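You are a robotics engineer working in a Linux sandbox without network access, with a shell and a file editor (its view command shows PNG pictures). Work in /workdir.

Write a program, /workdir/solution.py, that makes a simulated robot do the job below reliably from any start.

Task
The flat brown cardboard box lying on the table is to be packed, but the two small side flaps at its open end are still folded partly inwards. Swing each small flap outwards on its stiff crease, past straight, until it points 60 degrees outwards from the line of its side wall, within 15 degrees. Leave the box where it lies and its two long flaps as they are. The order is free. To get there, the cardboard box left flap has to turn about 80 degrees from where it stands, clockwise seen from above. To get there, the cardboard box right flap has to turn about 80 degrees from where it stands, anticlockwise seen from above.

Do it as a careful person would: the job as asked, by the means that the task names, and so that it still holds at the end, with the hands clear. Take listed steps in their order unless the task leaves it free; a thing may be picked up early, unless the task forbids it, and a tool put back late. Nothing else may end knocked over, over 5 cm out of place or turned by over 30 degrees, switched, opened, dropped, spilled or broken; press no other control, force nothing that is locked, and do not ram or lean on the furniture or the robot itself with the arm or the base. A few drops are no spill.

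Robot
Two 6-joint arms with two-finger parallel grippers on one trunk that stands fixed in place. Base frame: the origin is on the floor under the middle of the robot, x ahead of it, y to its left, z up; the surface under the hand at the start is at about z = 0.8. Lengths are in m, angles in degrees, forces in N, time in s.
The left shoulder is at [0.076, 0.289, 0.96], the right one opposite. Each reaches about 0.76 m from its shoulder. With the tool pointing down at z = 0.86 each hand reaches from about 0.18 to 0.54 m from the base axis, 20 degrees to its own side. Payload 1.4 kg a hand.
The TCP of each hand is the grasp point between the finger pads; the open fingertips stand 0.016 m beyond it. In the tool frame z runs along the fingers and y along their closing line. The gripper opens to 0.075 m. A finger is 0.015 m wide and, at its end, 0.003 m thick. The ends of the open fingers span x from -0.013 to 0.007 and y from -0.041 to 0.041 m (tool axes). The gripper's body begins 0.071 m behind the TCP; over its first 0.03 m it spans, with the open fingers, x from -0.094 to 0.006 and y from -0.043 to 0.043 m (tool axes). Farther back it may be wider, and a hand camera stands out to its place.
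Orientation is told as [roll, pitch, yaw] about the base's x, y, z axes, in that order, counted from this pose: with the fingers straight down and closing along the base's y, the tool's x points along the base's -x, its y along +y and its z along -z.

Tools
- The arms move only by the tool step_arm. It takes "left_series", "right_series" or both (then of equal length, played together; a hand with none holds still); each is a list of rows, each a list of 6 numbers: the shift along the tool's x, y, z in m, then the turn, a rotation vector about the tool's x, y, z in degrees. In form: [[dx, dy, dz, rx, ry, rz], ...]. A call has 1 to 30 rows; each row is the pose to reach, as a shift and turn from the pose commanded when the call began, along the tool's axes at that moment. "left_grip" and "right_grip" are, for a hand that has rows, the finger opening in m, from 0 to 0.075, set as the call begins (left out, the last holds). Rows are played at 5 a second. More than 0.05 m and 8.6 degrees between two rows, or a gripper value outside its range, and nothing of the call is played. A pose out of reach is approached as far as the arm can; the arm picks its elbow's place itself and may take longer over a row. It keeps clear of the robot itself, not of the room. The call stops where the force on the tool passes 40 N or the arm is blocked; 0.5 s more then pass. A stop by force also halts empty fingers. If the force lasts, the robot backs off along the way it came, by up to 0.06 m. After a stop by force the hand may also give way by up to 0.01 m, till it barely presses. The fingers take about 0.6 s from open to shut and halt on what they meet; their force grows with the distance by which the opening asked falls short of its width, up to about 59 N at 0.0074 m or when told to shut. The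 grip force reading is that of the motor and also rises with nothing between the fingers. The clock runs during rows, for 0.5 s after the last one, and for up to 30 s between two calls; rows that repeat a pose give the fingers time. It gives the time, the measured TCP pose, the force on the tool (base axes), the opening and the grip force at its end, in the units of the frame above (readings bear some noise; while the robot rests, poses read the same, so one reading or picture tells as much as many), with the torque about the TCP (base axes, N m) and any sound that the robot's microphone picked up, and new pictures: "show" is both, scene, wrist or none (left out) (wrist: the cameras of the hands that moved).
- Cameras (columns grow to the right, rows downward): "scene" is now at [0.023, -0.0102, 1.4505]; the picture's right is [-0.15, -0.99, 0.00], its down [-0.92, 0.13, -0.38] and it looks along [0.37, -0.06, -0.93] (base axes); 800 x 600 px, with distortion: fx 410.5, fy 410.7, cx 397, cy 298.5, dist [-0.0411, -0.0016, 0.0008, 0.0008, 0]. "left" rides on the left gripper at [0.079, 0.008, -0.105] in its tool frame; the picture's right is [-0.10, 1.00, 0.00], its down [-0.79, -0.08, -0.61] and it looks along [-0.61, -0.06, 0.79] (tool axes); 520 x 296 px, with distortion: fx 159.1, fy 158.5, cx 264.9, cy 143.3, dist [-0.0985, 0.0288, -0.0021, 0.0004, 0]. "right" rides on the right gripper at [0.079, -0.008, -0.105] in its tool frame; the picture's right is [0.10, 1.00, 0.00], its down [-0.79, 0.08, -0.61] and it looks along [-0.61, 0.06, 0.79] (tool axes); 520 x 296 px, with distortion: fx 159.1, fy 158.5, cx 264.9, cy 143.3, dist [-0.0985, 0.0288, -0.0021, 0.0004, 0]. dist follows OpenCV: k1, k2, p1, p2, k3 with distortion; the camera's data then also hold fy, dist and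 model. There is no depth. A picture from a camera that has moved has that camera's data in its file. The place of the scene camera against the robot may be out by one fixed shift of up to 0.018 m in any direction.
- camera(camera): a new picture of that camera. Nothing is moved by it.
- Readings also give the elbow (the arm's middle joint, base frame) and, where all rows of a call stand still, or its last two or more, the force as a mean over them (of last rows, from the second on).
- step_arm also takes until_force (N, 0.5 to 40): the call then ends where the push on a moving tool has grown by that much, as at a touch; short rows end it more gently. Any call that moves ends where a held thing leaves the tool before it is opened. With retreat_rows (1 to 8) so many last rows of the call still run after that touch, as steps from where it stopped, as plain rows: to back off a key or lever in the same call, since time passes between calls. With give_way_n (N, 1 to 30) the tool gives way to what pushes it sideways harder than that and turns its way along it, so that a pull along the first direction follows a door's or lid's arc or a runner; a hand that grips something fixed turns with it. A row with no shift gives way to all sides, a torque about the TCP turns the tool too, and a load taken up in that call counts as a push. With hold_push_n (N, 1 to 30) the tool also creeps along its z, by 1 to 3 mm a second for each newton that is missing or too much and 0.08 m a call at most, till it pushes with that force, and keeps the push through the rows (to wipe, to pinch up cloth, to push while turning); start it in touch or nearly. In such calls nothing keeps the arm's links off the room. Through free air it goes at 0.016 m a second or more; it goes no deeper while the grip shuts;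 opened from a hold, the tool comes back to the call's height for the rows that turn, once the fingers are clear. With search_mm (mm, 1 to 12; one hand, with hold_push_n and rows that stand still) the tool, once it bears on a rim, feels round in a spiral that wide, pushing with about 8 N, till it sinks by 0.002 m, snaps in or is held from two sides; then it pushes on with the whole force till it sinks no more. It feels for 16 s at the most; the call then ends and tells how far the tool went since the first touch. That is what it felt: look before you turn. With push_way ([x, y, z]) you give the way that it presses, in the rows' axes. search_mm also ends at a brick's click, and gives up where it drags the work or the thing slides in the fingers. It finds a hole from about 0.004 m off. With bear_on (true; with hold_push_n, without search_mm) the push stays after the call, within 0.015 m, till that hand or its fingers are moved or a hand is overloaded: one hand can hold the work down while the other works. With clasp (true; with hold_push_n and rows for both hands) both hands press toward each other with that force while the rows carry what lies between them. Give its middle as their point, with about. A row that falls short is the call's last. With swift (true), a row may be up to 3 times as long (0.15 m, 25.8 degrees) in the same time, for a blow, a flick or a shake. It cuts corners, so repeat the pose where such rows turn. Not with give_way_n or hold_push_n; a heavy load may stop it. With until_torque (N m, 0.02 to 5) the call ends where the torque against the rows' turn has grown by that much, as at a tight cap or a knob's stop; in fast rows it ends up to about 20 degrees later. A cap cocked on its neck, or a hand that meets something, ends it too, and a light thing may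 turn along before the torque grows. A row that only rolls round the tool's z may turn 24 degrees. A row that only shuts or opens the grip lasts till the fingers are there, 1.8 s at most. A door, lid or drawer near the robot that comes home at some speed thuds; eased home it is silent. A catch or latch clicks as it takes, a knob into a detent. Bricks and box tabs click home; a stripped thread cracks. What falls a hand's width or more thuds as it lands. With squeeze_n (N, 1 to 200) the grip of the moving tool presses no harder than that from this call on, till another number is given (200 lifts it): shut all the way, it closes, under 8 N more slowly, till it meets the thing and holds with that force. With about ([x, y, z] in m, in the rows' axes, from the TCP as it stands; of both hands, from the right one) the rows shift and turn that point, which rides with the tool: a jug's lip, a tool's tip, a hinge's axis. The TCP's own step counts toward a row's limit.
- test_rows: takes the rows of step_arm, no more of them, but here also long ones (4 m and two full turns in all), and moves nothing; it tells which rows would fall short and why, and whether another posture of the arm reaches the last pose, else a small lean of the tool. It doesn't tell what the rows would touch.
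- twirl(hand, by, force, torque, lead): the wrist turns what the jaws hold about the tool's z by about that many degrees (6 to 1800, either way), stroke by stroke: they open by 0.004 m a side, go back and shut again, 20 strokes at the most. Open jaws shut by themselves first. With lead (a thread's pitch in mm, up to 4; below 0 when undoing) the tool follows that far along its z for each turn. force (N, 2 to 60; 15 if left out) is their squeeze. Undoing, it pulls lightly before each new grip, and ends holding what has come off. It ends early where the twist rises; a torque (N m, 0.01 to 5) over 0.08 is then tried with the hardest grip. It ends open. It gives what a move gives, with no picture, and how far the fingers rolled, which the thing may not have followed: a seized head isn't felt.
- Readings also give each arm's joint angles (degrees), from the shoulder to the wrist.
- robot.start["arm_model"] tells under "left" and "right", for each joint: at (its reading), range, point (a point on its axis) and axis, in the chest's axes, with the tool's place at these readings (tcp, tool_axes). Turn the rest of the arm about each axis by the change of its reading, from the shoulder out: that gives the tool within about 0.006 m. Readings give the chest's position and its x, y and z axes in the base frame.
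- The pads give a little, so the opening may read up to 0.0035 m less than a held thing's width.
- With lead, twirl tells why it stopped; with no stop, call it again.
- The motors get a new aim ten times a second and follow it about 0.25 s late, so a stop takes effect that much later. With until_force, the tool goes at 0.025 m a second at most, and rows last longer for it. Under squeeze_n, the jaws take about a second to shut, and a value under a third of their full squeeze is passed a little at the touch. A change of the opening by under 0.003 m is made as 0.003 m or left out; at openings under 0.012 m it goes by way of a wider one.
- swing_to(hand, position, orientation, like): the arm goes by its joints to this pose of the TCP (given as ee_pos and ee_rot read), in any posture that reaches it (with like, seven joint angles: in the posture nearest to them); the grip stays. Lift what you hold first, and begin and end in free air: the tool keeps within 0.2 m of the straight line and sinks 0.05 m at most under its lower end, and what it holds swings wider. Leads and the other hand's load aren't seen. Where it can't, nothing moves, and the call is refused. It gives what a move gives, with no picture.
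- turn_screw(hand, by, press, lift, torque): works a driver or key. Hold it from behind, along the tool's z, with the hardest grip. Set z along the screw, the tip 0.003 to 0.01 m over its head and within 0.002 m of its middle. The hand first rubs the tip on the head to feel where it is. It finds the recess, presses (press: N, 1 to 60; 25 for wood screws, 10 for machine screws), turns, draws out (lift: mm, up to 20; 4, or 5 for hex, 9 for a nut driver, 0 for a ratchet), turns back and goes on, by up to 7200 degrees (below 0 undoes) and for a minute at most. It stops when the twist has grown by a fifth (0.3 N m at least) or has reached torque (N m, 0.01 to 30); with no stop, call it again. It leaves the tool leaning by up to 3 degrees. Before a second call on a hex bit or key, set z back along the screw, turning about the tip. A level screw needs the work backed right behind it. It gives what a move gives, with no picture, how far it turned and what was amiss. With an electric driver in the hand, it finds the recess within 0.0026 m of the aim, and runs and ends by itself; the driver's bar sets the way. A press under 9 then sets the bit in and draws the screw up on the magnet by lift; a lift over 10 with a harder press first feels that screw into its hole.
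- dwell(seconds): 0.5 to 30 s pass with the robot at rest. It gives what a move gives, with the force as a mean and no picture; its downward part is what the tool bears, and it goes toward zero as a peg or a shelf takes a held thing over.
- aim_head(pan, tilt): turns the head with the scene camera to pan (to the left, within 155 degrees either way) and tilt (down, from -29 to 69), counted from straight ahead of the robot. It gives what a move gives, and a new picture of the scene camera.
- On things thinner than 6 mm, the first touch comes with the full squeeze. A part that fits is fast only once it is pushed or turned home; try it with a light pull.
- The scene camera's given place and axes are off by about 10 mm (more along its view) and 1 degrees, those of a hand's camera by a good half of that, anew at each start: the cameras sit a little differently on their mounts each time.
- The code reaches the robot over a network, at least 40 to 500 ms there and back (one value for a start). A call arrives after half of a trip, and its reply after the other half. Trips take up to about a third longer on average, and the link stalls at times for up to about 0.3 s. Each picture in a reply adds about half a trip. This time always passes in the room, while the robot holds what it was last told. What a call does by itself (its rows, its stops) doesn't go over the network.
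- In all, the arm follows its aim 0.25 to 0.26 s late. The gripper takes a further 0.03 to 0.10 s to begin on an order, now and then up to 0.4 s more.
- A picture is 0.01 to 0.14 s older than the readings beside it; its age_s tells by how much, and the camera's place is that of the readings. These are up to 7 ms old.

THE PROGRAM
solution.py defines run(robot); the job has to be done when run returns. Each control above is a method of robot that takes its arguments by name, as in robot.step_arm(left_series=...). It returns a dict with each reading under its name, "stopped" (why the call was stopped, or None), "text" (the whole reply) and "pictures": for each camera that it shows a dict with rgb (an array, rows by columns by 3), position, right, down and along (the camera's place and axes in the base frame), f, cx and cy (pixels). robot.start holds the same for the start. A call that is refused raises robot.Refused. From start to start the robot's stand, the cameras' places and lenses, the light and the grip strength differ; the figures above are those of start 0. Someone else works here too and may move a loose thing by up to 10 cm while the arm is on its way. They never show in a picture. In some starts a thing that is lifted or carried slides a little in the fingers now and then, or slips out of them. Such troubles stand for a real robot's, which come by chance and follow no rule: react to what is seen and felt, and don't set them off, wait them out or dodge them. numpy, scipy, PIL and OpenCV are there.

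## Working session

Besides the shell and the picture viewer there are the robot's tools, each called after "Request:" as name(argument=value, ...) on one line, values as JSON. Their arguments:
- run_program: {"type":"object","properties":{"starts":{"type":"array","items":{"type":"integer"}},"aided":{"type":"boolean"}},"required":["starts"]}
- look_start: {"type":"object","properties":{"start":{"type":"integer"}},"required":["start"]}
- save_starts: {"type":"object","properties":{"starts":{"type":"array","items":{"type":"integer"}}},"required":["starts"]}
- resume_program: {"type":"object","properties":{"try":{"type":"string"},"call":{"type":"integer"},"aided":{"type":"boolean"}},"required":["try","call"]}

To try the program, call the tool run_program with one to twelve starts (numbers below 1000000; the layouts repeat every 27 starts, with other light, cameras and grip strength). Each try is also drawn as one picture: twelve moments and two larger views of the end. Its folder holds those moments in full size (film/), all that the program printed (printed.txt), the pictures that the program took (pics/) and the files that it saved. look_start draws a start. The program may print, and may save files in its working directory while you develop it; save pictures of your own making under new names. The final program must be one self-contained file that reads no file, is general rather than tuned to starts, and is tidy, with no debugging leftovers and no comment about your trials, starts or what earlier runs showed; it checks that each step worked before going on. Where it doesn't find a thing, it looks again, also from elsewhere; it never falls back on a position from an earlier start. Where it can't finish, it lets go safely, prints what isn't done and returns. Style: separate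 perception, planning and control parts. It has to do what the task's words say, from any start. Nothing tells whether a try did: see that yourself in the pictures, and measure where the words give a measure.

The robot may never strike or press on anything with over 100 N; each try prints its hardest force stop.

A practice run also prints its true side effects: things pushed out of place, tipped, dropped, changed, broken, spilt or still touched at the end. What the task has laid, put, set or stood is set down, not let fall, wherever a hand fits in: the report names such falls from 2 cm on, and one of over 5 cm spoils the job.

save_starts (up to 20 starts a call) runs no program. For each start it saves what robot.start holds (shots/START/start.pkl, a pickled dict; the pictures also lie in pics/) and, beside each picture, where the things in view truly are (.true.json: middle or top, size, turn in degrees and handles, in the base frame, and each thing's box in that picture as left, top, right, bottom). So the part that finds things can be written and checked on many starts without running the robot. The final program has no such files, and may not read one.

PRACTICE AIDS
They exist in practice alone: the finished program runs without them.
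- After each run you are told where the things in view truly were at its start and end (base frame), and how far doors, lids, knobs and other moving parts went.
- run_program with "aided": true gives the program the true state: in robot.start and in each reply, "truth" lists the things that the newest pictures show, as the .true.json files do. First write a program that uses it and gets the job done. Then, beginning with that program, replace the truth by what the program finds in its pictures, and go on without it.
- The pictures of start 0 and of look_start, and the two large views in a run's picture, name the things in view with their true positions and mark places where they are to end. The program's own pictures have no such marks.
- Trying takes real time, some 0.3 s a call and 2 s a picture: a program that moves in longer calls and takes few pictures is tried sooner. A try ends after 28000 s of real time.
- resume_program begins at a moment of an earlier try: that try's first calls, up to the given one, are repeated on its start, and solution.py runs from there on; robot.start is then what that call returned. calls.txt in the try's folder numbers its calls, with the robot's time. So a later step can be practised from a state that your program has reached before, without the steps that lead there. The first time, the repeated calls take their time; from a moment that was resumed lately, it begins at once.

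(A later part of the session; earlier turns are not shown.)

Request:
run_program(starts=[108,109,111,112,114,115,117,118,120,121,123,125])

```text
start 108: the program ran to its end; ended at 144 s after 122 calls; force stops 0; side effects: none; picture: runs/015_start108/film.png
truly, at the start (base frame, m): cardboard box left flap middle [0.322, 0.066, 0.819], turned to -20.0 degrees (shut -90.0, open 60.0); cardboard box back flap middle [0.41, -0.028, 0.837], turned to 4.0 degrees (shut -90.0, open 60.0); cardboard box front flap middle [0.41, -0.028, 0.802], turned to -0.9 degrees (shut -90.0, open 60.0); tumbler middle [0.47, -0.279, 0.846], turned -135.0 degrees; cardboard box middle [0.567, 0.128, 0.819], turned -45.0 degrees; cereal bowl middle [0.608, -0.212, 0.834], turned -135.0 degrees; kitchen timer dial middle [0.559, -0.375, 0.848], turned to 0.0 degrees (shut 0.0, open 355.0); kitchen timer middle [0.559, -0.375, 0.817], turned -135.0 degrees
truly, at the end (base frame, m): cardboard box left flap middle [0.317, 0.08, 0.819], turned to 60.0 degrees (shut -90.0, open 60.0); cardboard box right flap middle [0.513, -0.118, 0.819], turned to 60.0 degrees (shut -90.0, open 60.0); tumbler middle [0.47, -0.279, 0.846], turned -135.0 degrees; kitchen timer dial middle [0.559, -0.375, 0.848], turned to 0.0 degrees (shut 0.0, open 355.0); kitchen timer middle [0.559, -0.375, 0.817], turned -135.0 degrees; cardboard box back flap middle [0.409, -0.025, 0.837], turned to 3.7 degrees (shut -90.0, open 60.0); cardboard box front flap middle [0.409, -0.025, 0.802], turned to -0.6 degrees (shut -90.0, open 60.0); cereal bowl middle [0.608, -0.212, 0.834], turned -135.0 degrees
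truly, parts that move: cardboard box left flap turns from -90 (shut) to 60 (open) degrees: -20 at the start, -20 to 60 on the way, 60 at the end; cardboard box back flap turns from -90 (shut) to 60 (open) degrees: 4 at the start, 3.7 to 4 on the way, 3.7 at the end; cardboard box front flap turns from -90 (shut) to 60 (open) degrees: -0.9 at the start, -0.9 to -0.6 on the way, -0.6 at the end; kitchen timer dial turns from 0 (shut) to 355 (open) degrees: 0 at the start, 0 to 0 on the way, 0 at the end; cardboard box right flap turns from -90 (shut) to 60 (open) degrees: -20 at the start, -20 to 60 on the way, 60 at the end
The left flap points 58 degrees outwards.
The right flap points 60 degrees outwards.

start 109: the program ran to its end; ended at 177 s after 127 calls; force stops 0; side effects: none; picture: runs/015_start109/film.png
truly, at the start (base frame, m): cardboard box left flap middle [0.393, 0.137, 0.819], turned to -20.0 degrees (shut -90.0, open 60.0); cardboard box back flap middle [0.481, 0.042, 0.837], turned to 4.0 degrees (shut -90.0, open 60.0); cardboard box front flap middle [0.481, 0.042, 0.802], turned to -0.9 degrees (shut -90.0, open 60.0); tumbler middle [0.541, -0.209, 0.846], turned -135.0 degrees; cardboard box middle [0.637, 0.199, 0.819], turned -45.0 degrees
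truly, at the end (base frame, m): cardboard box left flap middle [0.39, 0.15, 0.819], turned to 60.0 degrees (shut -90.0, open 60.0); cardboard box right flap middle [0.586, -0.048, 0.819], turned to 60.0 degrees (shut -90.0, open 60.0); tumbler middle [0.541, -0.209, 0.846], turned -135.0 degrees; kitchen timer dial middle [0.629, -0.304, 0.848], turned to 0.0 degrees (shut 0.0, open 355.0); kitchen timer middle [0.629, -0.304, 0.817], turned -135.0 degrees
truly, parts that move: cardboard box left flap turns from -90 (shut) to 60 (open) degrees: -20 at the start, -20 to 60 on the way, 60 at the end; cardboard box back flap turns from -90 (shut) to 60 (open) degrees: 4 at the start, 3.5 to 4 on the way, 3.5 at the end; cardboard box front flap turns from -90 (shut) to 60 (open) degrees: -0.9 at the start, -0.9 to -0.4 on the way, -0.4 at the end; kitchen timer dial turns from 0 (shut) to 355 (open) degrees: 0 at the start, 0 to 0 on the way, 0 at the end; cardboard box right flap turns from -90 (shut) to 60 (open) degrees: -20 at the start, -20 to 60 on the way, 60 at the end
The left flap points 58 degrees outwards.
The right flap points 56 degrees outwards.

start 111: the program ran to its end; ended at 154 s after 120 calls; force stops 0; side effects: none; picture: runs/015_start111/film.png
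truly, at the start (base frame, m): cardboard box left flap middle [0.322, 0.066, 0.819], turned to -20.0 degrees (shut -90.0, open 60.0); tumbler middle [0.47, -0.279, 0.846], turned -135.0 degrees; cardboard box back flap middle [0.41, -0.028, 0.837], turned to 4.0 degrees (shut -90.0, open 60.0); cardboard box front flap middle [0.41, -0.028, 0.802], turned to -0.9 degrees (shut -90.0, open 60.0); cereal bowl middle [0.608, -0.212, 0.834], turned -135.0 degrees; kitchen timer dial middle [0.559, -0.375, 0.848], turned to 0.0 degrees (shut 0.0, open 355.0); kitchen timer middle [0.559, -0.375, 0.817], turned -135.0 degrees; cardboard box middle [0.567, 0.128, 0.819], turned -45.0 degrees; lid middle [0.728, -0.375, 0.859], turned -45.0 degrees
truly, at the end (base frame, m): cardboard box left flap middle [0.318, 0.081, 0.819], turned to 60.0 degrees (shut -90.0, open 60.0); cardboard box right flap middle [0.514, -0.118, 0.819], turned to 60.0 degrees (shut -90.0, open 60.0); tumbler middle [0.47, -0.279, 0.846], turned -135.0 degrees; kitchen timer dial middle [0.559, -0.375, 0.848], turned to 0.0 degrees (shut 0.0, open 355.0); kitchen timer middle [0.559, -0.375, 0.817], turned -135.0 degrees; cardboard box back flap middle [0.41, -0.025, 0.836], turned to 3.6 degrees (shut -90.0, open 60.0); cardboard box front flap middle [0.41, -0.025, 0.802], turned to -0.5 degrees (shut -90.0, open 60.0); cereal bowl middle [0.608, -0.212, 0.834], turned -135.0 degrees
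truly, parts that move: cardboard box left flap turns from -90 (shut) to 60 (open) degrees: -20 at the start, -20 to 60 on the way, 60 at the end; cardboard box back flap turns from -90 (shut) to 60 (open) degrees: 4 at the start, 3.6 to 4 on the way, 3.6 at the end; cardboard box front flap turns from -90 (shut) to 60 (open) degrees: -0.9 at the start, -0.9 to -0.5 on the way, -0.5 at the end; kitchen timer dial turns from 0 (shut) to 355 (open) degrees: 0 at the start, 0 to 0 on the way, 0 at the end; cardboard box right flap turns from -90 (shut) to 60 (open) degrees: -20 at the start, -20 to 60 on the way, 60 at the end; cutlery drawer slides from 0 (shut) to 330 (open) mm: 0 at the start, 0 to 0 on the way, 0 at the end
The left flap points 60 degrees outwards.
The right flap points 60 degrees outwards.

start 112: the program ran to its end; ended at 187 s after 129 calls; force stops 0; side effects: none; picture: runs/015_start112/film.png
truly, at the start (base frame, m): cardboard box left flap middle [0.393, 0.137, 0.819], turned to -20.0 degrees (shut -90.0, open 60.0); cardboard box back flap middle [0.481, 0.042, 0.837], turned to 4.0 degrees (shut -90.0, open 60.0); cardboard box front flap middle [0.481, 0.042, 0.802], turned to -0.9 degrees (shut -90.0, open 60.0); cardboard box middle [0.637, 0.199, 0.819], turned -45.0 degrees; tumbler middle [0.541, -0.209, 0.846], turned -135.0 degrees
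truly, at the end (base frame, m): cardboard box left flap middle [0.388, 0.154, 0.819], turned to 60.0 degrees (shut -90.0, open 60.0); cardboard box right flap middle [0.582, -0.046, 0.819], turned to 60.0 degrees (shut -90.0, open 60.0); tumbler middle [0.541, -0.209, 0.846], turned -135.0 degrees; kitchen timer dial middle [0.629, -0.304, 0.848], turned to 0.0 degrees (shut 0.0, open 355.0); kitchen timer middle [0.629, -0.304, 0.817], turned -135.0 degrees
truly, parts that move: cardboard box left flap turns from -90 (shut) to 60 (open) degrees: -20 at the start, -20 to 60 on the way, 60 at the end; cardboard box back flap turns from -90 (shut) to 60 (open) degrees: 4 at the start, 3.5 to 4 on the way, 3.5 at the end; cardboard box front flap turns from -90 (shut) to 60 (open) degrees: -0.9 at the start, -0.9 to -0.4 on the way, -0.4 at the end; kitchen timer dial turns from 0 (shut) to 355 (open) degrees: 0 at the start, 0 to 0 on the way, 0 at the end; cardboard box right flap turns from -90 (shut) to 60 (open) degrees: -20 at the start, -20 to 60 on the way, 60 at the end
The left flap points 58 degrees outwards.
The right flap points 60 degrees outwards.

start 114: the program ran to its end; ended at 160 s after 127 calls; force stops 0; side effects: none; picture: runs/015_start114/film.png
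truly, at the start (base frame, m): cardboard box left flap middle [0.322, 0.066, 0.819], turned to -20.0 degrees (shut -90.0, open 60.0); cardboard box back flap middle [0.41, -0.028, 0.837], turned to 4.0 degrees (shut -90.0, open 60.0); cardboard box front flap middle [0.41, -0.028, 0.802], turned to -0.9 degrees (shut -90.0, open 60.0); tumbler middle [0.47, -0.279, 0.846], turned -135.0 degrees; cardboard box middle [0.567, 0.128, 0.819], turned -45.0 degrees; cereal bowl middle [0.608, -0.212, 0.834], turned -135.0 degrees; kitchen timer dial middle [0.559, -0.375, 0.848], turned to 0.0 degrees (shut 0.0, open 355.0); kitchen timer middle [0.559, -0.375, 0.817], turned -135.0 degrees
truly, at the end (base frame, m): cardboard box left flap middle [0.318, 0.08, 0.819], turned to 60.0 degrees (shut -90.0, open 60.0); tumbler middle [0.47, -0.279, 0.846], turned -135.0 degrees; kitchen timer dial middle [0.559, -0.375, 0.848], turned to 0.0 degrees (shut 0.0, open 355.0); kitchen timer middle [0.559, -0.375, 0.817], turned -135.0 degrees; cardboard box back flap middle [0.409, -0.025, 0.836], turned to 3.6 degrees (shut -90.0, open 60.0); cardboard box front flap middle [0.409, -0.025, 0.802], turned to -0.5 degrees (shut -90.0, open 60.0); cereal bowl middle [0.608, -0.212, 0.834], turned -135.0 degrees
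truly, parts that move: cardboard box left flap turns from -90 (shut) to 60 (open) degrees: -20 at the start, -20 to 60 on the way, 60 at the end; cardboard box back flap turns from -90 (shut) to 60 (open) degrees: 4 at the start, 3.6 to 4 on the way, 3.6 at the end; cardboard box front flap turns from -90 (shut) to 60 (open) degrees: -0.9 at the start, -0.9 to -0.5 on the way, -0.5 at the end; kitchen timer dial turns from 0 (shut) to 355 (open) degrees: 0 at the start, 0 to 0 on the way, 0 at the end; cardboard box right flap turns from -90 (shut) to 60 (open) degrees: -20 at the start, -20 to 60 on the way, 60 at the end
The left flap points 58 degrees outwards.
The right flap points 62 degrees outwards.

start 115: the program ran to its end; ended at 160 s after 122 calls; force stops 0; side effects: none; picture: runs/015_start115/film.png
truly, at the start (base frame, m): cardboard box left flap middle [0.393, 0.137, 0.819], turned to -20.0 degrees (shut -90.0, open 60.0); cardboard box back flap middle [0.481, 0.042, 0.837], turned to 4.0 degrees (shut -90.0, open 60.0); tumbler middle [0.541, -0.208, 0.846], turned -135.0 degrees; cardboard box front flap middle [0.481, 0.042, 0.802], turned to -0.9 degrees (shut -90.0, open 60.0); kitchen timer dial middle [0.629, -0.304, 0.848], turned to 0.0 degrees (shut 0.0, open 355.0); cereal bowl middle [0.679, -0.141, 0.834], turned -135.0 degrees; kitchen timer middle [0.629, -0.304, 0.817], turned -135.0 degrees
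truly, at the end (base frame, m): cardboard box left flap middle [0.388, 0.15, 0.819], turned to 60.0 degrees (shut -90.0, open 60.0); tumbler middle [0.541, -0.208, 0.846], turned -135.0 degrees; kitchen timer dial middle [0.629, -0.304, 0.848], turned to 0.0 degrees (shut 0.0, open 355.0); kitchen timer middle [0.629, -0.304, 0.817], turned -135.0 degrees
truly, parts that move: cardboard box left flap turns from -90 (shut) to 60 (open) degrees: -20 at the start, -20 to 60 on the way, 60 at the end; cardboard box back flap turns from -90 (shut) to 60 (open) degrees: 4 at the start, 3.7 to 4 on the way, 3.7 at the end; cardboard box front flap turns from -90 (shut) to 60 (open) degrees: -0.9 at the start, -0.9 to -0.6 on the way, -0.6 at the end; kitchen timer dial turns from 0 (shut) to 355 (open) degrees: 0 at the start, 0 to 0 on the way, 0 at the end; cutlery drawer slides from 0 (shut) to 330 (open) mm: 0 at the start, 0 to 0 on the way, 0 at the end; cardboard box right flap turns from -90 (shut) to 60 (open) degrees: -20 at the start, -20 to 60 on the way, 60 at the end
The left flap points 60 degrees outwards.
The right flap points 58 degrees outwards.

start 117: the program ran to its end; ended at 147 s after 118 calls; force stops 0; side effects: none; picture: runs/015_start117/film.png
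truly, at the start (base frame, m): cardboard box left flap middle [0.322, 0.066, 0.819], turned to -20.0 degrees (shut -90.0, open 60.0); cardboard box back flap middle [0.41, -0.028, 0.837], turned to 4.0 degrees (shut -90.0, open 60.0); cardboard box front flap middle [0.41, -0.028, 0.802], turned to -0.9 degrees (shut -90.0, open 60.0); tumbler middle [0.47, -0.279, 0.846], turned -135.0 degrees; cereal bowl middle [0.608, -0.212, 0.834], turned -135.0 degrees; kitchen timer dial middle [0.559, -0.375, 0.848], turned to 0.0 degrees (shut 0.0, open 355.0); kitchen timer middle [0.559, -0.375, 0.817], turned -135.0 degrees; cardboard box middle [0.567, 0.128, 0.819], turned -45.0 degrees
truly, at the end (base frame, m): cardboard box left flap middle [0.318, 0.081, 0.819], turned to 60.0 degrees (shut -90.0, open 60.0); cardboard box right flap middle [0.514, -0.118, 0.819], turned to 60.0 degrees (shut -90.0, open 60.0); tumbler middle [0.47, -0.279, 0.846], turned -135.0 degrees; kitchen timer dial middle [0.559, -0.375, 0.848], turned to 0.0 degrees (shut 0.0, open 355.0); kitchen timer middle [0.559, -0.375, 0.817], turned -135.0 degrees; cardboard box back flap middle [0.41, -0.025, 0.837], turned to 3.6 degrees (shut -90.0, open 60.0); cardboard box front flap middle [0.41, -0.025, 0.802], turned to -0.5 degrees (shut -90.0, open 60.0); cereal bowl middle [0.608, -0.212, 0.834], turned -135.0 degrees
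truly, parts that move: cardboard box left flap turns from -90 (shut) to 60 (open) degrees: -20 at the start, -20 to 60 on the way, 60 at the end; cardboard box back flap turns from -90 (shut) to 60 (open) degrees: 4 at the start, 3.6 to 4 on the way, 3.6 at the end; cardboard box front flap turns from -90 (shut) to 60 (open) degrees: -0.9 at the start, -0.9 to -0.5 on the way, -0.5 at the end; kitchen timer dial turns from 0 (shut) to 355 (open) degrees: 0 at the start, 0 to 0 on the way, 0 at the end; cutlery drawer slides from 0 (shut) to 330 (open) mm: 0 at the start, 0 to 0 on the way, 0 at the end; cardboard box right flap turns from -90 (shut) to 60 (open) degrees: -20 at the start, -20 to 60 on the way, 60 at the end
The left flap points 58 degrees outwards.
The right flap points 60 degrees outwards.

start 118: the program ran to its end; ended at 160 s after 122 calls; force stops 0; side effects: none; picture: runs/015_start118/film.png
truly, at the start (base frame, m): cardboard box left flap middle [0.393, 0.137, 0.819], turned to -20.0 degrees (shut -90.0, open 60.0); cardboard box back flap middle [0.481, 0.042, 0.837], turned to 4.0 degrees (shut -90.0, open 60.0); cardboard box front flap middle [0.481, 0.042, 0.802], turned to -0.9 degrees (shut -90.0, open 60.0); tumbler middle [0.541, -0.209, 0.846], turned -135.0 degrees; cardboard box middle [0.637, 0.199, 0.819], turned -45.0 degrees; kitchen timer dial middle [0.629, -0.304, 0.848], turned to 0.0 degrees (shut 0.0, open 355.0); cereal bowl middle [0.679, -0.141, 0.834], turned -135.0 degrees; kitchen timer middle [0.629, -0.304, 0.817], turned -135.0 degrees
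truly, at the end (base frame, m): cardboard box left flap middle [0.389, 0.15, 0.819], turned to 60.0 degrees (shut -90.0, open 60.0); cardboard box right flap middle [0.585, -0.048, 0.819], turned to 60.0 degrees (shut -90.0, open 60.0); tumbler middle [0.541, -0.209, 0.846], turned -135.0 degrees; kitchen timer dial middle [0.629, -0.304, 0.848], turned to 0.0 degrees (shut 0.0, open 355.0); kitchen timer middle [0.629, -0.304, 0.817], turned -135.0 degrees
truly, parts that move: cardboard box left flap turns from -90 (shut) to 60 (open) degrees: -20 at the start, -20 to 60 on the way, 60 at the end; cardboard box back flap turns from -90 (shut) to 60 (open) degrees: 4 at the start, 3.6 to 4 on the way, 3.6 at the end; cardboard box front flap turns from -90 (shut) to 60 (open) degrees: -0.9 at the start, -0.9 to -0.5 on the way, -0.5 at the end; kitchen timer dial turns from 0 (shut) to 355 (open) degrees: 0 at the start, 0 to 0 on the way, 0 at the end; cardboard box right flap turns from -90 (shut) to 60 (open) degrees: -20 at the start, -20 to 60 on the way, 60 at the end
The left flap points 58 degrees outwards.
The right flap points 60 degrees outwards.

start 120: the program ran to its end; ended at 145 s after 125 calls; force stops 0; side effects: none; picture: runs/015_start120/film.png
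truly, at the start (base frame, m): cardboard box left flap middle [0.322, 0.066, 0.819], turned to -20.0 degrees (shut -90.0, open 60.0); cardboard box back flap middle [0.41, -0.028, 0.837], turned to 4.0 degrees (shut -90.0, open 60.0); cardboard box front flap middle [0.41, -0.028, 0.802], turned to -0.9 degrees (shut -90.0, open 60.0); tumbler middle [0.47, -0.279, 0.846], turned -135.0 degrees; cardboard box middle [0.567, 0.128, 0.819], turned -45.0 degrees; cereal bowl middle [0.608, -0.212, 0.834], turned -135.0 degrees; kitchen timer dial middle [0.559, -0.375, 0.848], turned to 0.0 degrees (shut 0.0, open 355.0); kitchen timer middle [0.559, -0.375, 0.817], turned -135.0 degrees
truly, at the end (base frame, m): cardboard box left flap middle [0.318, 0.081, 0.819], turned to 60.0 degrees (shut -90.0, open 60.0); tumbler middle [0.47, -0.279, 0.846], turned -135.0 degrees; kitchen timer dial middle [0.559, -0.375, 0.848], turned to 0.0 degrees (shut 0.0, open 355.0); kitchen timer middle [0.559, -0.375, 0.817], turned -135.0 degrees; cardboard box back flap middle [0.409, -0.024, 0.837], turned to 3.7 degrees (shut -90.0, open 60.0); cardboard box front flap middle [0.409, -0.024, 0.802], turned to -0.6 degrees (shut -90.0, open 60.0); cereal bowl middle [0.608, -0.212, 0.834], turned -135.0 degrees
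truly, parts that move: cardboard box left flap turns from -90 (shut) to 60 (open) degrees: -20 at the start, -20 to 60 on the way, 60 at the end; cardboard box back flap turns from -90 (shut) to 60 (open) degrees: 4 at the start, 3.7 to 4 on the way, 3.7 at the end; cardboard box front flap turns from -90 (shut) to 60 (open) degrees: -0.9 at the start, -0.9 to -0.6 on the way, -0.6 at the end; kitchen timer dial turns from 0 (shut) to 355 (open) degrees: 0 at the start, 0 to 0 on the way, 0 at the end; cardboard box right flap turns from -90 (shut) to 60 (open) degrees: -20 at the start, -20 to 60 on the way, 60 at the end; cutlery drawer slides from 0 (shut) to 330 (open) mm: 0 at the start, 0 to 0 on the way, 0 at the end
The left flap points 58 degrees outwards.
The right flap points 56 degrees outwards.

start 121: the program ran to its end; ended at 171 s after 132 calls; force stops 0; side effects: none; picture: runs/015_start121/film.png
truly, at the start (base frame, m): cardboard box left flap middle [0.393, 0.137, 0.819], turned to -20.0 degrees (shut -90.0, open 60.0); cardboard box back flap middle [0.481, 0.042, 0.837], turned to 4.0 degrees (shut -90.0, open 60.0); tumbler middle [0.541, -0.208, 0.846], turned -135.0 degrees; cardboard box front flap middle [0.481, 0.042, 0.802], turned to -0.9 degrees (shut -90.0, open 60.0); cardboard box middle [0.637, 0.199, 0.819], turned -45.0 degrees; kitchen timer dial middle [0.629, -0.304, 0.848], turned to 0.0 degrees (shut 0.0, open 355.0); cereal bowl middle [0.679, -0.141, 0.834], turned -135.0 degrees; kitchen timer middle [0.629, -0.304, 0.817], turned -135.0 degrees
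truly, at the end (base frame, m): cardboard box left flap middle [0.389, 0.15, 0.819], turned to 60.0 degrees (shut -90.0, open 60.0); cardboard box right flap middle [0.585, -0.048, 0.819], turned to 60.0 degrees (shut -90.0, open 60.0); tumbler middle [0.541, -0.208, 0.846], turned -135.0 degrees; kitchen timer dial middle [0.629, -0.304, 0.848], turned to 0.0 degrees (shut 0.0, open 355.0); kitchen timer middle [0.629, -0.304, 0.817], turned -135.0 degrees
truly, parts that move: cardboard box left flap turns from -90 (shut) to 60 (open) degrees: -20 at the start, -20 to 60 on the way, 60 at the end; cardboard box back flap turns from -90 (shut) to 60 (open) degrees: 4 at the start, 3.6 to 4 on the way, 3.6 at the end; cardboard box front flap turns from -90 (shut) to 60 (open) degrees: -0.9 at the start, -0.9 to -0.5 on the way, -0.5 at the end; kitchen timer dial turns from 0 (shut) to 355 (open) degrees: 0 at the start, 0 to 0 on the way, 0 at the end; cutlery drawer slides from 0 (shut) to 330 (open) mm: 0 at the start, 0 to 0 on the way, 0 at the end; cardboard box right flap turns from -90 (shut) to 60 (open) degrees: -20 at the start, -20 to 60 on the way, 60 at the end
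The left flap points 58 degrees outwards.
The right flap points 60 degrees outwards.

start 123: the program ran to its end; ended at 189 s after 115 calls; force stops 0; side effects: none; picture: runs/015_start123/film.png
truly, at the start (base frame, m): cardboard box left flap middle [0.393, 0.137, 0.819], turned to -20.0 degrees (shut -90.0, open 60.0); cardboard box back flap middle [0.481, 0.042, 0.837], turned to 4.0 degrees (shut -90.0, open 60.0); cardboard box front flap middle [0.481, 0.042, 0.802], turned to -0.9 degrees (shut -90.0, open 60.0); tumbler middle [0.541, -0.209, 0.846], turned -135.0 degrees; cardboard box middle [0.637, 0.199, 0.819], turned -45.0 degrees; kitchen timer dial middle [0.629, -0.304, 0.848], turned to 0.0 degrees (shut 0.0, open 355.0); cereal bowl middle [0.679, -0.141, 0.834], turned -135.0 degrees; kitchen timer middle [0.629, -0.304, 0.817], turned -135.0 degrees
truly, at the end (base frame, m): cardboard box left flap middle [0.388, 0.149, 0.819], turned to 60.0 degrees (shut -90.0, open 60.0); tumbler middle [0.541, -0.209, 0.846], turned -135.0 degrees; kitchen timer dial middle [0.629, -0.304, 0.848], turned to 0.0 degrees (shut 0.0, open 355.0); kitchen timer middle [0.629, -0.304, 0.817], turned -135.0 degrees
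truly, parts that move: cardboard box left flap turns from -90 (shut) to 60 (open) degrees: -20 at the start, -20 to 60 on the way, 60 at the end; cardboard box back flap turns from -90 (shut) to 60 (open) degrees: 4 at the start, 3.6 to 4 on the way, 3.6 at the end; cardboard box front flap turns from -90 (shut) to 60 (open) degrees: -0.9 at the start, -0.9 to -0.5 on the way, -0.5 at the end; kitchen timer dial turns from 0 (shut) to 355 (open) degrees: 0 at the start, 0 to 0 on the way, 0 at the end; cardboard box right flap turns from -90 (shut) to 60 (open) degrees: -20 at the start, -20 to 60 on the way, 60 at the end
The left flap points 58 degrees outwards.
The right flap points 60 degrees outwards.

start 125: the program ran to its end; ended at 166 s after 132 calls; force stops 0; side effects: none; picture: runs/015_start125/film.png
truly, at the start (base frame, m): cardboard box left flap middle [0.393, 0.137, 0.819], turned to -20.0 degrees (shut -90.0, open 60.0); cardboard box back flap middle [0.481, 0.042, 0.837], turned to 4.0 degrees (shut -90.0, open 60.0); cardboard box front flap middle [0.481, 0.042, 0.802], turned to -0.9 degrees (shut -90.0, open 60.0); tumbler middle [0.541, -0.209, 0.846], turned -135.0 degrees; cereal bowl middle [0.679, -0.141, 0.834], turned -135.0 degrees; kitchen timer dial middle [0.629, -0.304, 0.848], turned to 0.0 degrees (shut 0.0, open 355.0); kitchen timer middle [0.629, -0.304, 0.817], turned -135.0 degrees
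truly, at the end (base frame, m): cardboard box left flap middle [0.389, 0.149, 0.819], turned to 60.0 degrees (shut -90.0, open 60.0); tumbler middle [0.541, -0.209, 0.846], turned -135.0 degrees; kitchen timer dial middle [0.629, -0.304, 0.848], turned to 0.0 degrees (shut 0.0, open 355.0); kitchen timer middle [0.629, -0.304, 0.817], turned -135.0 degrees
truly, parts that move: cardboard box left flap turns from -90 (shut) to 60 (open) degrees: -20 at the start, -20 to 60 on the way, 60 at the end; cardboard box back flap turns from -90 (shut) to 60 (open) degrees: 4 at the start, 3.6 to 4 on the way, 3.6 at the end; cardboard box front flap turns from -90 (shut) to 60 (open) degrees: -0.9 at the start, -0.9 to -0.5 on the way, -0.5 at the end; kitchen timer dial turns from 0 (shut) to 355 (open) degrees: 0 at the start, 0 to 0 on the way, 0 at the end; cutlery drawer slides from 0 (shut) to 330 (open) mm: 0 at the start, 0 to 0 on the way, 0 at the end; cardboard box right flap turns from -90 (shut) to 60 (open) degrees: -20 at the start, -20 to 60 on the way, 60 at the end
The left flap points 58 degrees outwards.
The right flap points 60 degrees outwards.
```

Request:
run_program(starts=[2701,5404,8107,13510,27013,54015,81000,135003,270006,540009,810002,999005])

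```text
start 2701: the program ran to its end; ended at 152 s after 125 calls; force stops 0; side effects: none; picture: runs/016_start2701/film.png
truly, at the start (base frame, m): cardboard box left flap middle [0.393, 0.137, 0.819], turned to -20.0 degrees (shut -90.0, open 60.0); cardboard box back flap middle [0.481, 0.042, 0.837], turned to 4.0 degrees (shut -90.0, open 60.0); tumbler middle [0.541, -0.208, 0.846], turned -135.0 degrees; cardboard box front flap middle [0.481, 0.042, 0.802], turned to -0.9 degrees (shut -90.0, open 60.0); kitchen timer dial middle [0.629, -0.304, 0.848], turned to 0.0 degrees (shut 0.0, open 355.0); kitchen timer middle [0.629, -0.304, 0.817], turned -135.0 degrees; cereal bowl middle [0.679, -0.141, 0.834], turned -135.0 degrees; cardboard box middle [0.637, 0.199, 0.819], turned -45.0 degrees
truly, at the end (base frame, m): cardboard box left flap middle [0.389, 0.147, 0.819], turned to 60.0 degrees (shut -90.0, open 60.0); cardboard box right flap middle [0.587, -0.049, 0.819], turned to 60.0 degrees (shut -90.0, open 60.0); tumbler middle [0.541, -0.208, 0.846], turned -135.0 degrees; kitchen timer dial middle [0.629, -0.304, 0.848], turned to 0.0 degrees (shut 0.0, open 355.0); kitchen timer middle [0.629, -0.304, 0.817], turned -135.0 degrees
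truly, parts that move: cardboard box left flap turns from -90 (shut) to 60 (open) degrees: -20 at the start, -20 to 60 on the way, 60 at the end; cardboard box back flap turns from -90 (shut) to 60 (open) degrees: 4 at the start, 3.6 to 4 on the way, 3.6 at the end; cardboard box front flap turns from -90 (shut) to 60 (open) degrees: -0.9 at the start, -0.9 to -0.6 on the way, -0.6 at the end; kitchen timer dial turns from 0 (shut) to 355 (open) degrees: 0 at the start, 0 to 0 on the way, 0 at the end; cardboard box right flap turns from -90 (shut) to 60 (open) degrees: -20 at the start, -20 to 60 on the way, 60 at the end; cutlery drawer slides from 0 (shut) to 330 (open) mm: 0 at the start, 0 to 0 on the way, 0 at the end
The left flap points 58 degrees outwards.
The right flap points 60 degrees outwards.

start 5404: the program ran to its end; ended at 200 s after 130 calls; force stops 0; side effects: none; picture: runs/016_start5404/film.png
truly, at the start (base frame, m): cardboard box left flap middle [0.393, 0.137, 0.819], turned to -20.0 degrees (shut -90.0, open 60.0); cardboard box back flap middle [0.481, 0.042, 0.837], turned to 4.0 degrees (shut -90.0, open 60.0); cardboard box front flap middle [0.481, 0.042, 0.802], turned to -0.9 degrees (shut -90.0, open 60.0); cardboard box middle [0.637, 0.199, 0.819], turned -45.0 degrees; tumbler middle [0.541, -0.208, 0.846], turned -135.0 degrees; cereal bowl middle [0.679, -0.141, 0.834], turned -135.0 degrees
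truly, at the end (base frame, m): cardboard box left flap middle [0.389, 0.151, 0.819], turned to 60.0 degrees (shut -90.0, open 60.0); tumbler middle [0.541, -0.208, 0.846], turned -135.0 degrees; kitchen timer dial middle [0.629, -0.304, 0.848], turned to 0.0 degrees (shut 0.0, open 355.0); kitchen timer middle [0.629, -0.304, 0.817], turned -135.0 degrees
truly, parts that move: cardboard box left flap turns from -90 (shut) to 60 (open) degrees: -20 at the start, -20 to 60 on the way, 60 at the end; cardboard box back flap turns from -90 (shut) to 60 (open) degrees: 4 at the start, 3.5 to 4 on the way, 3.5 at the end; cardboard box front flap turns from -90 (shut) to 60 (open) degrees: -0.9 at the start, -0.9 to -0.4 on the way, -0.4 at the end; kitchen timer dial turns from 0 (shut) to 355 (open) degrees: 0 at the start, 0 to 0 on the way, 0 at the end; cardboard box right flap turns from -90 (shut) to 60 (open) degrees: -20 at the start, -20 to 60 on the way, 60 at the end
The left flap points 58 degrees outwards.
The right flap points 60 degrees outwards.

start 8107: the program ran to its end; ended at 206 s after 124 calls; force stops 0; side effects: none; picture: runs/016_start8107/film.png
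truly, at the start (base frame, m): cardboard box left flap middle [0.393, 0.137, 0.819], turned to -20.0 degrees (shut -90.0, open 60.0); cardboard box back flap middle [0.481, 0.042, 0.837], turned to 4.0 degrees (shut -90.0, open 60.0); cardboard box front flap middle [0.481, 0.042, 0.802], turned to -0.9 degrees (shut -90.0, open 60.0); cardboard box middle [0.637, 0.199, 0.819], turned -45.0 degrees; tumbler middle [0.541, -0.208, 0.846], turned -135.0 degrees; cereal bowl middle [0.679, -0.141, 0.834], turned -135.0 degrees
truly, at the end (base frame, m): cardboard box left flap middle [0.39, 0.146, 0.819], turned to 60.0 degrees (shut -90.0, open 60.0); cardboard box right flap middle [0.588, -0.05, 0.819], turned to 60.0 degrees (shut -90.0, open 60.0); tumbler middle [0.541, -0.208, 0.846], turned -135.0 degrees; kitchen timer dial middle [0.629, -0.304, 0.848], turned to 0.0 degrees (shut 0.0, open 355.0); kitchen timer middle [0.629, -0.304, 0.817], turned -135.0 degrees
truly, parts that move: cardboard box left flap turns from -90 (shut) to 60 (open) degrees: -20 at the start, -20 to 60 on the way, 60 at the end; cardboard box back flap turns from -90 (shut) to 60 (open) degrees: 4 at the start, 3.5 to 4 on the way, 3.5 at the end; cardboard box front flap turns from -90 (shut) to 60 (open) degrees: -0.9 at the start, -0.9 to -0.5 on the way, -0.5 at the end; kitchen timer dial turns from 0 (shut) to 355 (open) degrees: 0 at the start, 0 to 0 on the way, 0 at the end; cardboard box right flap turns from -90 (shut) to 60 (open) degrees: -20 at the start, -20 to 60 on the way, 60 at the end
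The left flap points 60 degrees outwards.
The right flap points 60 degrees outwards.

start 13510: the program ran to its end; ended at 196 s after 120 calls; force stops 0; side effects: none; picture: runs/016_start13510/film.png
truly, at the start (base frame, m): cardboard box left flap middle [0.393, 0.137, 0.819], turned to -20.0 degrees (shut -90.0, open 60.0); cardboard box back flap middle [0.481, 0.042, 0.837], turned to 4.0 degrees (shut -90.0, open 60.0); cardboard box front flap middle [0.481, 0.042, 0.802], turned to -0.9 degrees (shut -90.0, open 60.0); cardboard box middle [0.637, 0.199, 0.819], turned -45.0 degrees; tumbler middle [0.541, -0.209, 0.846], turned -135.0 degrees
truly, at the end (base frame, m): cardboard box left flap middle [0.389, 0.153, 0.819], turned to 60.0 degrees (shut -90.0, open 60.0); tumbler middle [0.541, -0.209, 0.846], turned -135.0 degrees; kitchen timer dial middle [0.629, -0.304, 0.848], turned to 0.0 degrees (shut 0.0, open 355.0); kitchen timer middle [0.629, -0.304, 0.817], turned -135.0 degrees
truly, parts that move: cardboard box left flap turns from -90 (shut) to 60 (open) degrees: -20 at the start, -20 to 60 on the way, 60 at the end; cardboard box back flap turns from -90 (shut) to 60 (open) degrees: 4 at the start, 3.5 to 4 on the way, 3.5 at the end; cardboard box front flap turns from -90 (shut) to 60 (open) degrees: -0.9 at the start, -0.9 to -0.4 on the way, -0.4 at the end; kitchen timer dial turns from 0 (shut) to 355 (open) degrees: 0 at the start, 0 to 0 on the way, 0 at the end; cardboard box right flap turns from -90 (shut) to 60 (open) degrees: -20 at the start, -20 to 60 on the way, 60 at the end
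The left flap points 58 degrees outwards.
The right flap points 56 degrees outwards.

start 27013: the program ran to its end; ended at 183 s after 128 calls; force stops 0; side effects: none; picture: runs/016_start27013/film.png
truly, at the start (base frame, m): cardboard box left flap middle [0.393, 0.137, 0.819], turned to -20.0 degrees (shut -90.0, open 60.0); cardboard box back flap middle [0.481, 0.042, 0.837], turned to 4.0 degrees (shut -90.0, open 60.0); cardboard box front flap middle [0.481, 0.042, 0.802], turned to -0.9 degrees (shut -90.0, open 60.0); tumbler middle [0.541, -0.209, 0.846], turned -135.0 degrees; cereal bowl middle [0.679, -0.141, 0.834], turned -135.0 degrees; kitchen timer dial middle [0.629, -0.304, 0.848], turned to 0.0 degrees (shut 0.0, open 355.0); kitchen timer middle [0.629, -0.304, 0.817], turned -135.0 degrees; cardboard box middle [0.637, 0.199, 0.819], turned -45.0 degrees
truly, at the end (base frame, m): cardboard box left flap middle [0.389, 0.147, 0.819], turned to 60.0 degrees (shut -90.0, open 60.0); tumbler middle [0.541, -0.209, 0.846], turned -135.0 degrees; kitchen timer dial middle [0.629, -0.304, 0.848], turned to 0.0 degrees (shut 0.0, open 355.0); kitchen timer middle [0.629, -0.304, 0.817], turned -135.0 degrees
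truly, parts that move: cardboard box left flap turns from -90 (shut) to 60 (open) degrees: -20 at the start, -20 to 60 on the way, 60 at the end; cardboard box back flap turns from -90 (shut) to 60 (open) degrees: 4 at the start, 3.6 to 4 on the way, 3.6 at the end; cardboard box front flap turns from -90 (shut) to 60 (open) degrees: -0.9 at the start, -0.9 to -0.5 on the way, -0.5 at the end; kitchen timer dial turns from 0 (shut) to 355 (open) degrees: 0 at the start, 0 to 0 on the way, 0 at the end; cutlery drawer slides from 0 (shut) to 330 (open) mm: 0 at the start, 0 to 0 on the way, 0 at the end; cardboard box right flap turns from -90 (shut) to 60 (open) degrees: -20 at the start, -20 to 60 on the way, 60 at the end
The left flap points 58 degrees outwards.
The right flap points 56 degrees outwards.

start 54015: the program ran to its end; ended at 177 s after 118 calls; force stops 0; side effects: none; picture: runs/016_start54015/film.png
truly, at the start (base frame, m): cardboard box left flap middle [0.393, 0.137, 0.819], turned to -20.0 degrees (shut -90.0, open 60.0); cardboard box back flap middle [0.481, 0.042, 0.837], turned to 4.0 degrees (shut -90.0, open 60.0); cardboard box front flap middle [0.481, 0.042, 0.802], turned to -0.9 degrees (shut -90.0, open 60.0); tumbler middle [0.541, -0.209, 0.846], turned -135.0 degrees; cardboard box middle [0.637, 0.199, 0.819], turned -45.0 degrees; cereal bowl middle [0.679, -0.141, 0.834], turned -135.0 degrees; kitchen timer dial middle [0.629, -0.304, 0.848], turned to 0.0 degrees (shut 0.0, open 355.0); kitchen timer middle [0.629, -0.304, 0.817], turned -135.0 degrees
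truly, at the end (base frame, m): cardboard box left flap middle [0.388, 0.149, 0.819], turned to 60.0 degrees (shut -90.0, open 60.0); cardboard box right flap middle [0.585, -0.049, 0.819], turned to 60.0 degrees (shut -90.0, open 60.0); tumbler middle [0.541, -0.209, 0.846], turned -135.0 degrees; kitchen timer dial middle [0.629, -0.304, 0.848], turned to 0.0 degrees (shut 0.0, open 355.0); kitchen timer middle [0.629, -0.304, 0.817], turned -135.0 degrees
truly, parts that move: cardboard box left flap turns from -90 (shut) to 60 (open) degrees: -20 at the start, -20 to 60 on the way, 60 at the end; cardboard box back flap turns from -90 (shut) to 60 (open) degrees: 4 at the start, 3.6 to 4 on the way, 3.6 at the end; cardboard box front flap turns from -90 (shut) to 60 (open) degrees: -0.9 at the start, -0.9 to -0.5 on the way, -0.5 at the end; kitchen timer dial turns from 0 (shut) to 355 (open) degrees: 0 at the start, 0 to 0 on the way, 0 at the end; cutlery drawer slides from 0 (shut) to 330 (open) mm: 0 at the start, 0 to 0 on the way, 0 at the end; cardboard box right flap turns from -90 (shut) to 60 (open) degrees: -20 at the start, -20 to 60 on the way, 60 at the end
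The left flap points 58 degrees outwards.
The right flap points 56 degrees outwards.

start 81000: the program ran to its end; ended at 147 s after 123 calls; force stops 0; side effects: none; picture: runs/016_start81000/film.png
truly, at the start (base frame, m): cardboard box left flap middle [0.322, 0.066, 0.819], turned to -20.0 degrees (shut -90.0, open 60.0); tumbler middle [0.47, -0.279, 0.846], turned -135.0 degrees; cardboard box back flap middle [0.41, -0.028, 0.837], turned to 4.0 degrees (shut -90.0, open 60.0); cardboard box front flap middle [0.41, -0.028, 0.802], turned to -0.9 degrees (shut -90.0, open 60.0); cereal bowl middle [0.608, -0.212, 0.834], turned -135.0 degrees; cardboard box middle [0.567, 0.128, 0.819], turned -45.0 degrees; kitchen timer dial middle [0.559, -0.375, 0.848], turned to 0.0 degrees (shut 0.0, open 355.0); kitchen timer middle [0.559, -0.375, 0.817], turned -135.0 degrees; lid middle [0.728, -0.375, 0.859], turned -45.0 degrees; food box middle [0.728, -0.375, 0.83], turned -45.0 degrees
truly, at the end (base frame, m): cardboard box left flap middle [0.318, 0.081, 0.819], turned to 60.0 degrees (shut -90.0, open 60.0); cardboard box right flap middle [0.513, -0.118, 0.819], turned to 60.0 degrees (shut -90.0, open 60.0); tumbler middle [0.47, -0.279, 0.846], turned -135.0 degrees; kitchen timer dial middle [0.559, -0.375, 0.848], turned to 0.0 degrees (shut 0.0, open 355.0); kitchen timer middle [0.559, -0.375, 0.817], turned -135.0 degrees; cardboard box back flap middle [0.41, -0.024, 0.837], turned to 3.6 degrees (shut -90.0, open 60.0); cardboard box front flap middle [0.41, -0.024, 0.802], turned to -0.5 degrees (shut -90.0, open 60.0); cereal bowl middle [0.608, -0.212, 0.834], turned -135.0 degrees
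truly, parts that move: cardboard box left flap turns from -90 (shut) to 60 (open) degrees: -20 at the start, -20 to 60 on the way, 60 at the end; cardboard box back flap turns from -90 (shut) to 60 (open) degrees: 4 at the start, 3.6 to 4 on the way, 3.6 at the end; cardboard box front flap turns from -90 (shut) to 60 (open) degrees: -0.9 at the start, -0.9 to -0.5 on the way, -0.5 at the end; kitchen timer dial turns from 0 (shut) to 355 (open) degrees: 0 at the start, 0 to 0 on the way, 0 at the end; cardboard box right flap turns from -90 (shut) to 60 (open) degrees: -20 at the start, -20 to 60 on the way, 60 at the end
The left flap points 58 degrees outwards.
The right flap points 60 degrees outwards.

start 135003: the program ran to its end; ended at 160 s after 134 calls; force stops 0; side effects: none; picture: runs/016_start135003/film.png
truly, at the start (base frame, m): cardboard box left flap middle [0.322, 0.066, 0.819], turned to -20.0 degrees (shut -90.0, open 60.0); cardboard box back flap middle [0.41, -0.028, 0.837], turned to 4.0 degrees (shut -90.0, open 60.0); cardboard box front flap middle [0.41, -0.028, 0.802], turned to -0.9 degrees (shut -90.0, open 60.0); tumbler middle [0.47, -0.279, 0.846], turned -135.0 degrees; cereal bowl middle [0.608, -0.212, 0.834], turned -135.0 degrees; cardboard box middle [0.567, 0.128, 0.819], turned -45.0 degrees; kitchen timer dial middle [0.559, -0.375, 0.848], turned to 0.0 degrees (shut 0.0, open 355.0); kitchen timer middle [0.559, -0.375, 0.817], turned -135.0 degrees
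truly, at the end (base frame, m): cardboard box left flap middle [0.318, 0.081, 0.819], turned to 60.0 degrees (shut -90.0, open 60.0); tumbler middle [0.47, -0.279, 0.846], turned -135.0 degrees; kitchen timer dial middle [0.559, -0.375, 0.848], turned to 0.0 degrees (shut 0.0, open 355.0); kitchen timer middle [0.559, -0.375, 0.817], turned -135.0 degrees; cardboard box back flap middle [0.409, -0.024, 0.837], turned to 3.6 degrees (shut -90.0, open 60.0); cardboard box front flap middle [0.409, -0.024, 0.802], turned to -0.5 degrees (shut -90.0, open 60.0); cereal bowl middle [0.608, -0.212, 0.834], turned -135.0 degrees
truly, parts that move: cardboard box left flap turns from -90 (shut) to 60 (open) degrees: -20 at the start, -20 to 60 on the way, 60 at the end; cardboard box back flap turns from -90 (shut) to 60 (open) degrees: 4 at the start, 3.6 to 4 on the way, 3.6 at the end; cardboard box front flap turns from -90 (shut) to 60 (open) degrees: -0.9 at the start, -0.9 to -0.5 on the way, -0.5 at the end; kitchen timer dial turns from 0 (shut) to 355 (open) degrees: 0 at the start, 0 to 0 on the way, 0 at the end; cardboard box right flap turns from -90 (shut) to 60 (open) degrees: -20 at the start, -20 to 60 on the way, 60 at the end
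The left flap points 60 degrees outwards.
The right flap points 60 degrees outwards.

start 270006: the program ran to its end; ended at 146 s after 119 calls; force stops 0; side effects: none; picture: runs/016_start270006/film.png
truly, at the start (base frame, m): cardboard box left flap middle [0.322, 0.066, 0.819], turned to -20.0 degrees (shut -90.0, open 60.0); cardboard box back flap middle [0.41, -0.028, 0.837], turned to 4.0 degrees (shut -90.0, open 60.0); cardboard box front flap middle [0.41, -0.028, 0.802], turned to -0.9 degrees (shut -90.0, open 60.0); tumbler middle [0.47, -0.279, 0.846], turned -135.0 degrees; cardboard box middle [0.567, 0.128, 0.819], turned -45.0 degrees; cereal bowl middle [0.608, -0.212, 0.834], turned -135.0 degrees; kitchen timer dial middle [0.559, -0.375, 0.848], turned to 0.0 degrees (shut 0.0, open 355.0); kitchen timer middle [0.559, -0.375, 0.817], turned -135.0 degrees
truly, at the end (base frame, m): cardboard box left flap middle [0.318, 0.081, 0.819], turned to 60.0 degrees (shut -90.0, open 60.0); cardboard box right flap middle [0.513, -0.118, 0.819], turned to 60.0 degrees (shut -90.0, open 60.0); tumbler middle [0.47, -0.279, 0.846], turned -135.0 degrees; kitchen timer dial middle [0.559, -0.375, 0.848], turned to 0.0 degrees (shut 0.0, open 355.0); kitchen timer middle [0.559, -0.375, 0.817], turned -135.0 degrees; cardboard box back flap middle [0.409, -0.024, 0.837], turned to 3.7 degrees (shut -90.0, open 60.0); cardboard box front flap middle [0.409, -0.024, 0.802], turned to -0.6 degrees (shut -90.0, open 60.0); cereal bowl middle [0.608, -0.212, 0.834], turned -135.0 degrees
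truly, parts that move: cardboard box left flap turns from -90 (shut) to 60 (open) degrees: -20 at the start, -20 to 60 on the way, 60 at the end; cardboard box back flap turns from -90 (shut) to 60 (open) degrees: 4 at the start, 3.7 to 4 on the way, 3.7 at the end; cardboard box front flap turns from -90 (shut) to 60 (open) degrees: -0.9 at the start, -0.9 to -0.6 on the way, -0.6 at the end; kitchen timer dial turns from 0 (shut) to 355 (open) degrees: 0 at the start, 0 to 0 on the way, 0 at the end; cardboard box right flap turns from -90 (shut) to 60 (open) degrees: -20 at the start, -20 to 60 on the way, 60 at the end
The left flap points 58 degrees outwards.
The right flap points 60 degrees outwards.

start 540009: the program ran to its end; ended at 158 s after 130 calls; force stops 0; side effects: none; picture: runs/016_start540009/film.png
truly, at the start (base frame, m): cardboard box left flap middle [0.322, 0.066, 0.819], turned to -20.0 degrees (shut -90.0, open 60.0); cardboard box back flap middle [0.41, -0.028, 0.837], turned to 4.0 degrees (shut -90.0, open 60.0); cardboard box front flap middle [0.41, -0.028, 0.802], turned to -0.9 degrees (shut -90.0, open 60.0); tumbler middle [0.47, -0.279, 0.846], turned -135.0 degrees; cardboard box middle [0.567, 0.128, 0.819], turned -45.0 degrees; cereal bowl middle [0.608, -0.212, 0.834], turned -135.0 degrees; kitchen timer dial middle [0.559, -0.375, 0.848], turned to 0.0 degrees (shut 0.0, open 355.0); kitchen timer middle [0.559, -0.375, 0.817], turned -135.0 degrees
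truly, at the end (base frame, m): cardboard box left flap middle [0.318, 0.08, 0.819], turned to 60.0 degrees (shut -90.0, open 60.0); cardboard box right flap middle [0.513, -0.118, 0.819], turned to 60.0 degrees (shut -90.0, open 60.0); tumbler middle [0.47, -0.279, 0.846], turned -135.0 degrees; kitchen timer dial middle [0.559, -0.375, 0.848], turned to 0.0 degrees (shut 0.0, open 355.0); kitchen timer middle [0.559, -0.375, 0.817], turned -135.0 degrees; cardboard box back flap middle [0.409, -0.025, 0.837], turned to 3.6 degrees (shut -90.0, open 60.0); cardboard box front flap middle [0.409, -0.025, 0.802], turned to -0.6 degrees (shut -90.0, open 60.0); cereal bowl middle [0.608, -0.212, 0.834], turned -135.0 degrees
truly, parts that move: cardboard box left flap turns from -90 (shut) to 60 (open) degrees: -20 at the start, -20 to 60 on the way, 60 at the end; cardboard box back flap turns from -90 (shut) to 60 (open) degrees: 4 at the start, 3.6 to 4 on the way, 3.6 at the end; cardboard box front flap turns from -90 (shut) to 60 (open) degrees: -0.9 at the start, -0.9 to -0.6 on the way, -0.6 at the end; kitchen timer dial turns from 0 (shut) to 355 (open) degrees: 0 at the start, 0 to 0 on the way, 0 at the end; cardboard box right flap turns from -90 (shut) to 60 (open) degrees: -20 at the start, -20 to 60 on the way, 60 at the end; cutlery drawer slides from 0 (shut) to 330 (open) mm: 0 at the start, 0 to 0 on the way, 0 at the end
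The left flap points 58 degrees outwards.
The right flap points 60 degrees outwards.

start 810002: the program ran to its end; ended at 184 s after 114 calls; force stops 0; side effects: none; picture: runs/016_start810002/film.png
truly, at the start (base frame, m): cardboard box left flap middle [0.357, 0.102, 0.819], turned to -20.0 degrees (shut -90.0, open 60.0); tumbler middle [0.506, -0.244, 0.846], turned -135.0 degrees; cardboard box back flap middle [0.445, 0.007, 0.837], turned to 4.0 degrees (shut -90.0, open 60.0); cardboard box front flap middle [0.445, 0.007, 0.802], turned to -0.9 degrees (shut -90.0, open 60.0); kitchen timer dial middle [0.594, -0.339, 0.848], turned to 0.0 degrees (shut 0.0, open 355.0); cereal bowl middle [0.643, -0.177, 0.834], turned -135.0 degrees; kitchen timer middle [0.594, -0.339, 0.817], turned -135.0 degrees; cardboard box middle [0.602, 0.164, 0.819], turned -45.0 degrees
truly, at the end (base frame, m): cardboard box left flap middle [0.354, 0.111, 0.819], turned to 60.0 degrees (shut -90.0, open 60.0); tumbler middle [0.506, -0.244, 0.846], turned -135.0 degrees; kitchen timer dial middle [0.594, -0.339, 0.848], turned to 0.0 degrees (shut 0.0, open 355.0); kitchen timer middle [0.594, -0.339, 0.817], turned -135.0 degrees
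truly, parts that move: cardboard box left flap turns from -90 (shut) to 60 (open) degrees: -20 at the start, -20 to 60 on the way, 60 at the end; cardboard box back flap turns from -90 (shut) to 60 (open) degrees: 4 at the start, 3.6 to 4 on the way, 3.6 at the end; cardboard box front flap turns from -90 (shut) to 60 (open) degrees: -0.9 at the start, -0.9 to -0.5 on the way, -0.5 at the end; kitchen timer dial turns from 0 (shut) to 355 (open) degrees: 0 at the start, 0 to 0 on the way, 0 at the end; cardboard box right flap turns from -90 (shut) to 60 (open) degrees: -20 at the start, -20 to 60 on the way, 60 at the end
The left flap points 58 degrees outwards.
The right flap points 60 degrees outwards.

start 999005: the program ran to its end; ended at 165 s after 122 calls; force stops 0; side effects: none; picture: runs/016_start999005/film.png
truly, at the start (base frame, m): cardboard box left flap middle [0.357, 0.102, 0.819], turned to -20.0 degrees (shut -90.0, open 60.0); cardboard box back flap middle [0.445, 0.007, 0.837], turned to 4.0 degrees (shut -90.0, open 60.0); cardboard box front flap middle [0.445, 0.007, 0.802], turned to -0.9 degrees (shut -90.0, open 60.0); tumbler middle [0.506, -0.244, 0.846], turned -135.0 degrees; cardboard box middle [0.602, 0.164, 0.819], turned -45.0 degrees; cereal bowl middle [0.643, -0.177, 0.834], turned -135.0 degrees; kitchen timer dial middle [0.594, -0.339, 0.848], turned to 0.0 degrees (shut 0.0, open 355.0); kitchen timer middle [0.594, -0.339, 0.817], turned -135.0 degrees
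truly, at the end (base frame, m): cardboard box left flap middle [0.354, 0.112, 0.819], turned to 60.0 degrees (shut -90.0, open 60.0); cardboard box right flap middle [0.551, -0.085, 0.819], turned to 60.0 degrees (shut -90.0, open 60.0); tumbler middle [0.506, -0.244, 0.846], turned -135.0 degrees; kitchen timer dial middle [0.594, -0.339, 0.848], turned to 0.0 degrees (shut 0.0, open 355.0); kitchen timer middle [0.594, -0.339, 0.817], turned -135.0 degrees
truly, parts that move: cardboard box left flap turns from -90 (shut) to 60 (open) degrees: -20 at the start, -20 to 60 on the way, 60 at the end; cardboard box back flap turns from -90 (shut) to 60 (open) degrees: 4 at the start, 3.7 to 4 on the way, 3.7 at the end; cardboard box front flap turns from -90 (shut) to 60 (open) degrees: -0.9 at the start, -0.9 to -0.6 on the way, -0.6 at the end; kitchen timer dial turns from 0 (shut) to 355 (open) degrees: 0 at the start, 0 to 0 on the way, 0 at the end; cardboard box right flap turns from -90 (shut) to 60 (open) degrees: -20 at the start, -20 to 60 on the way, 60 at the end
The left flap points 58 degrees outwards.
The right flap points 60 degrees outwards.
```

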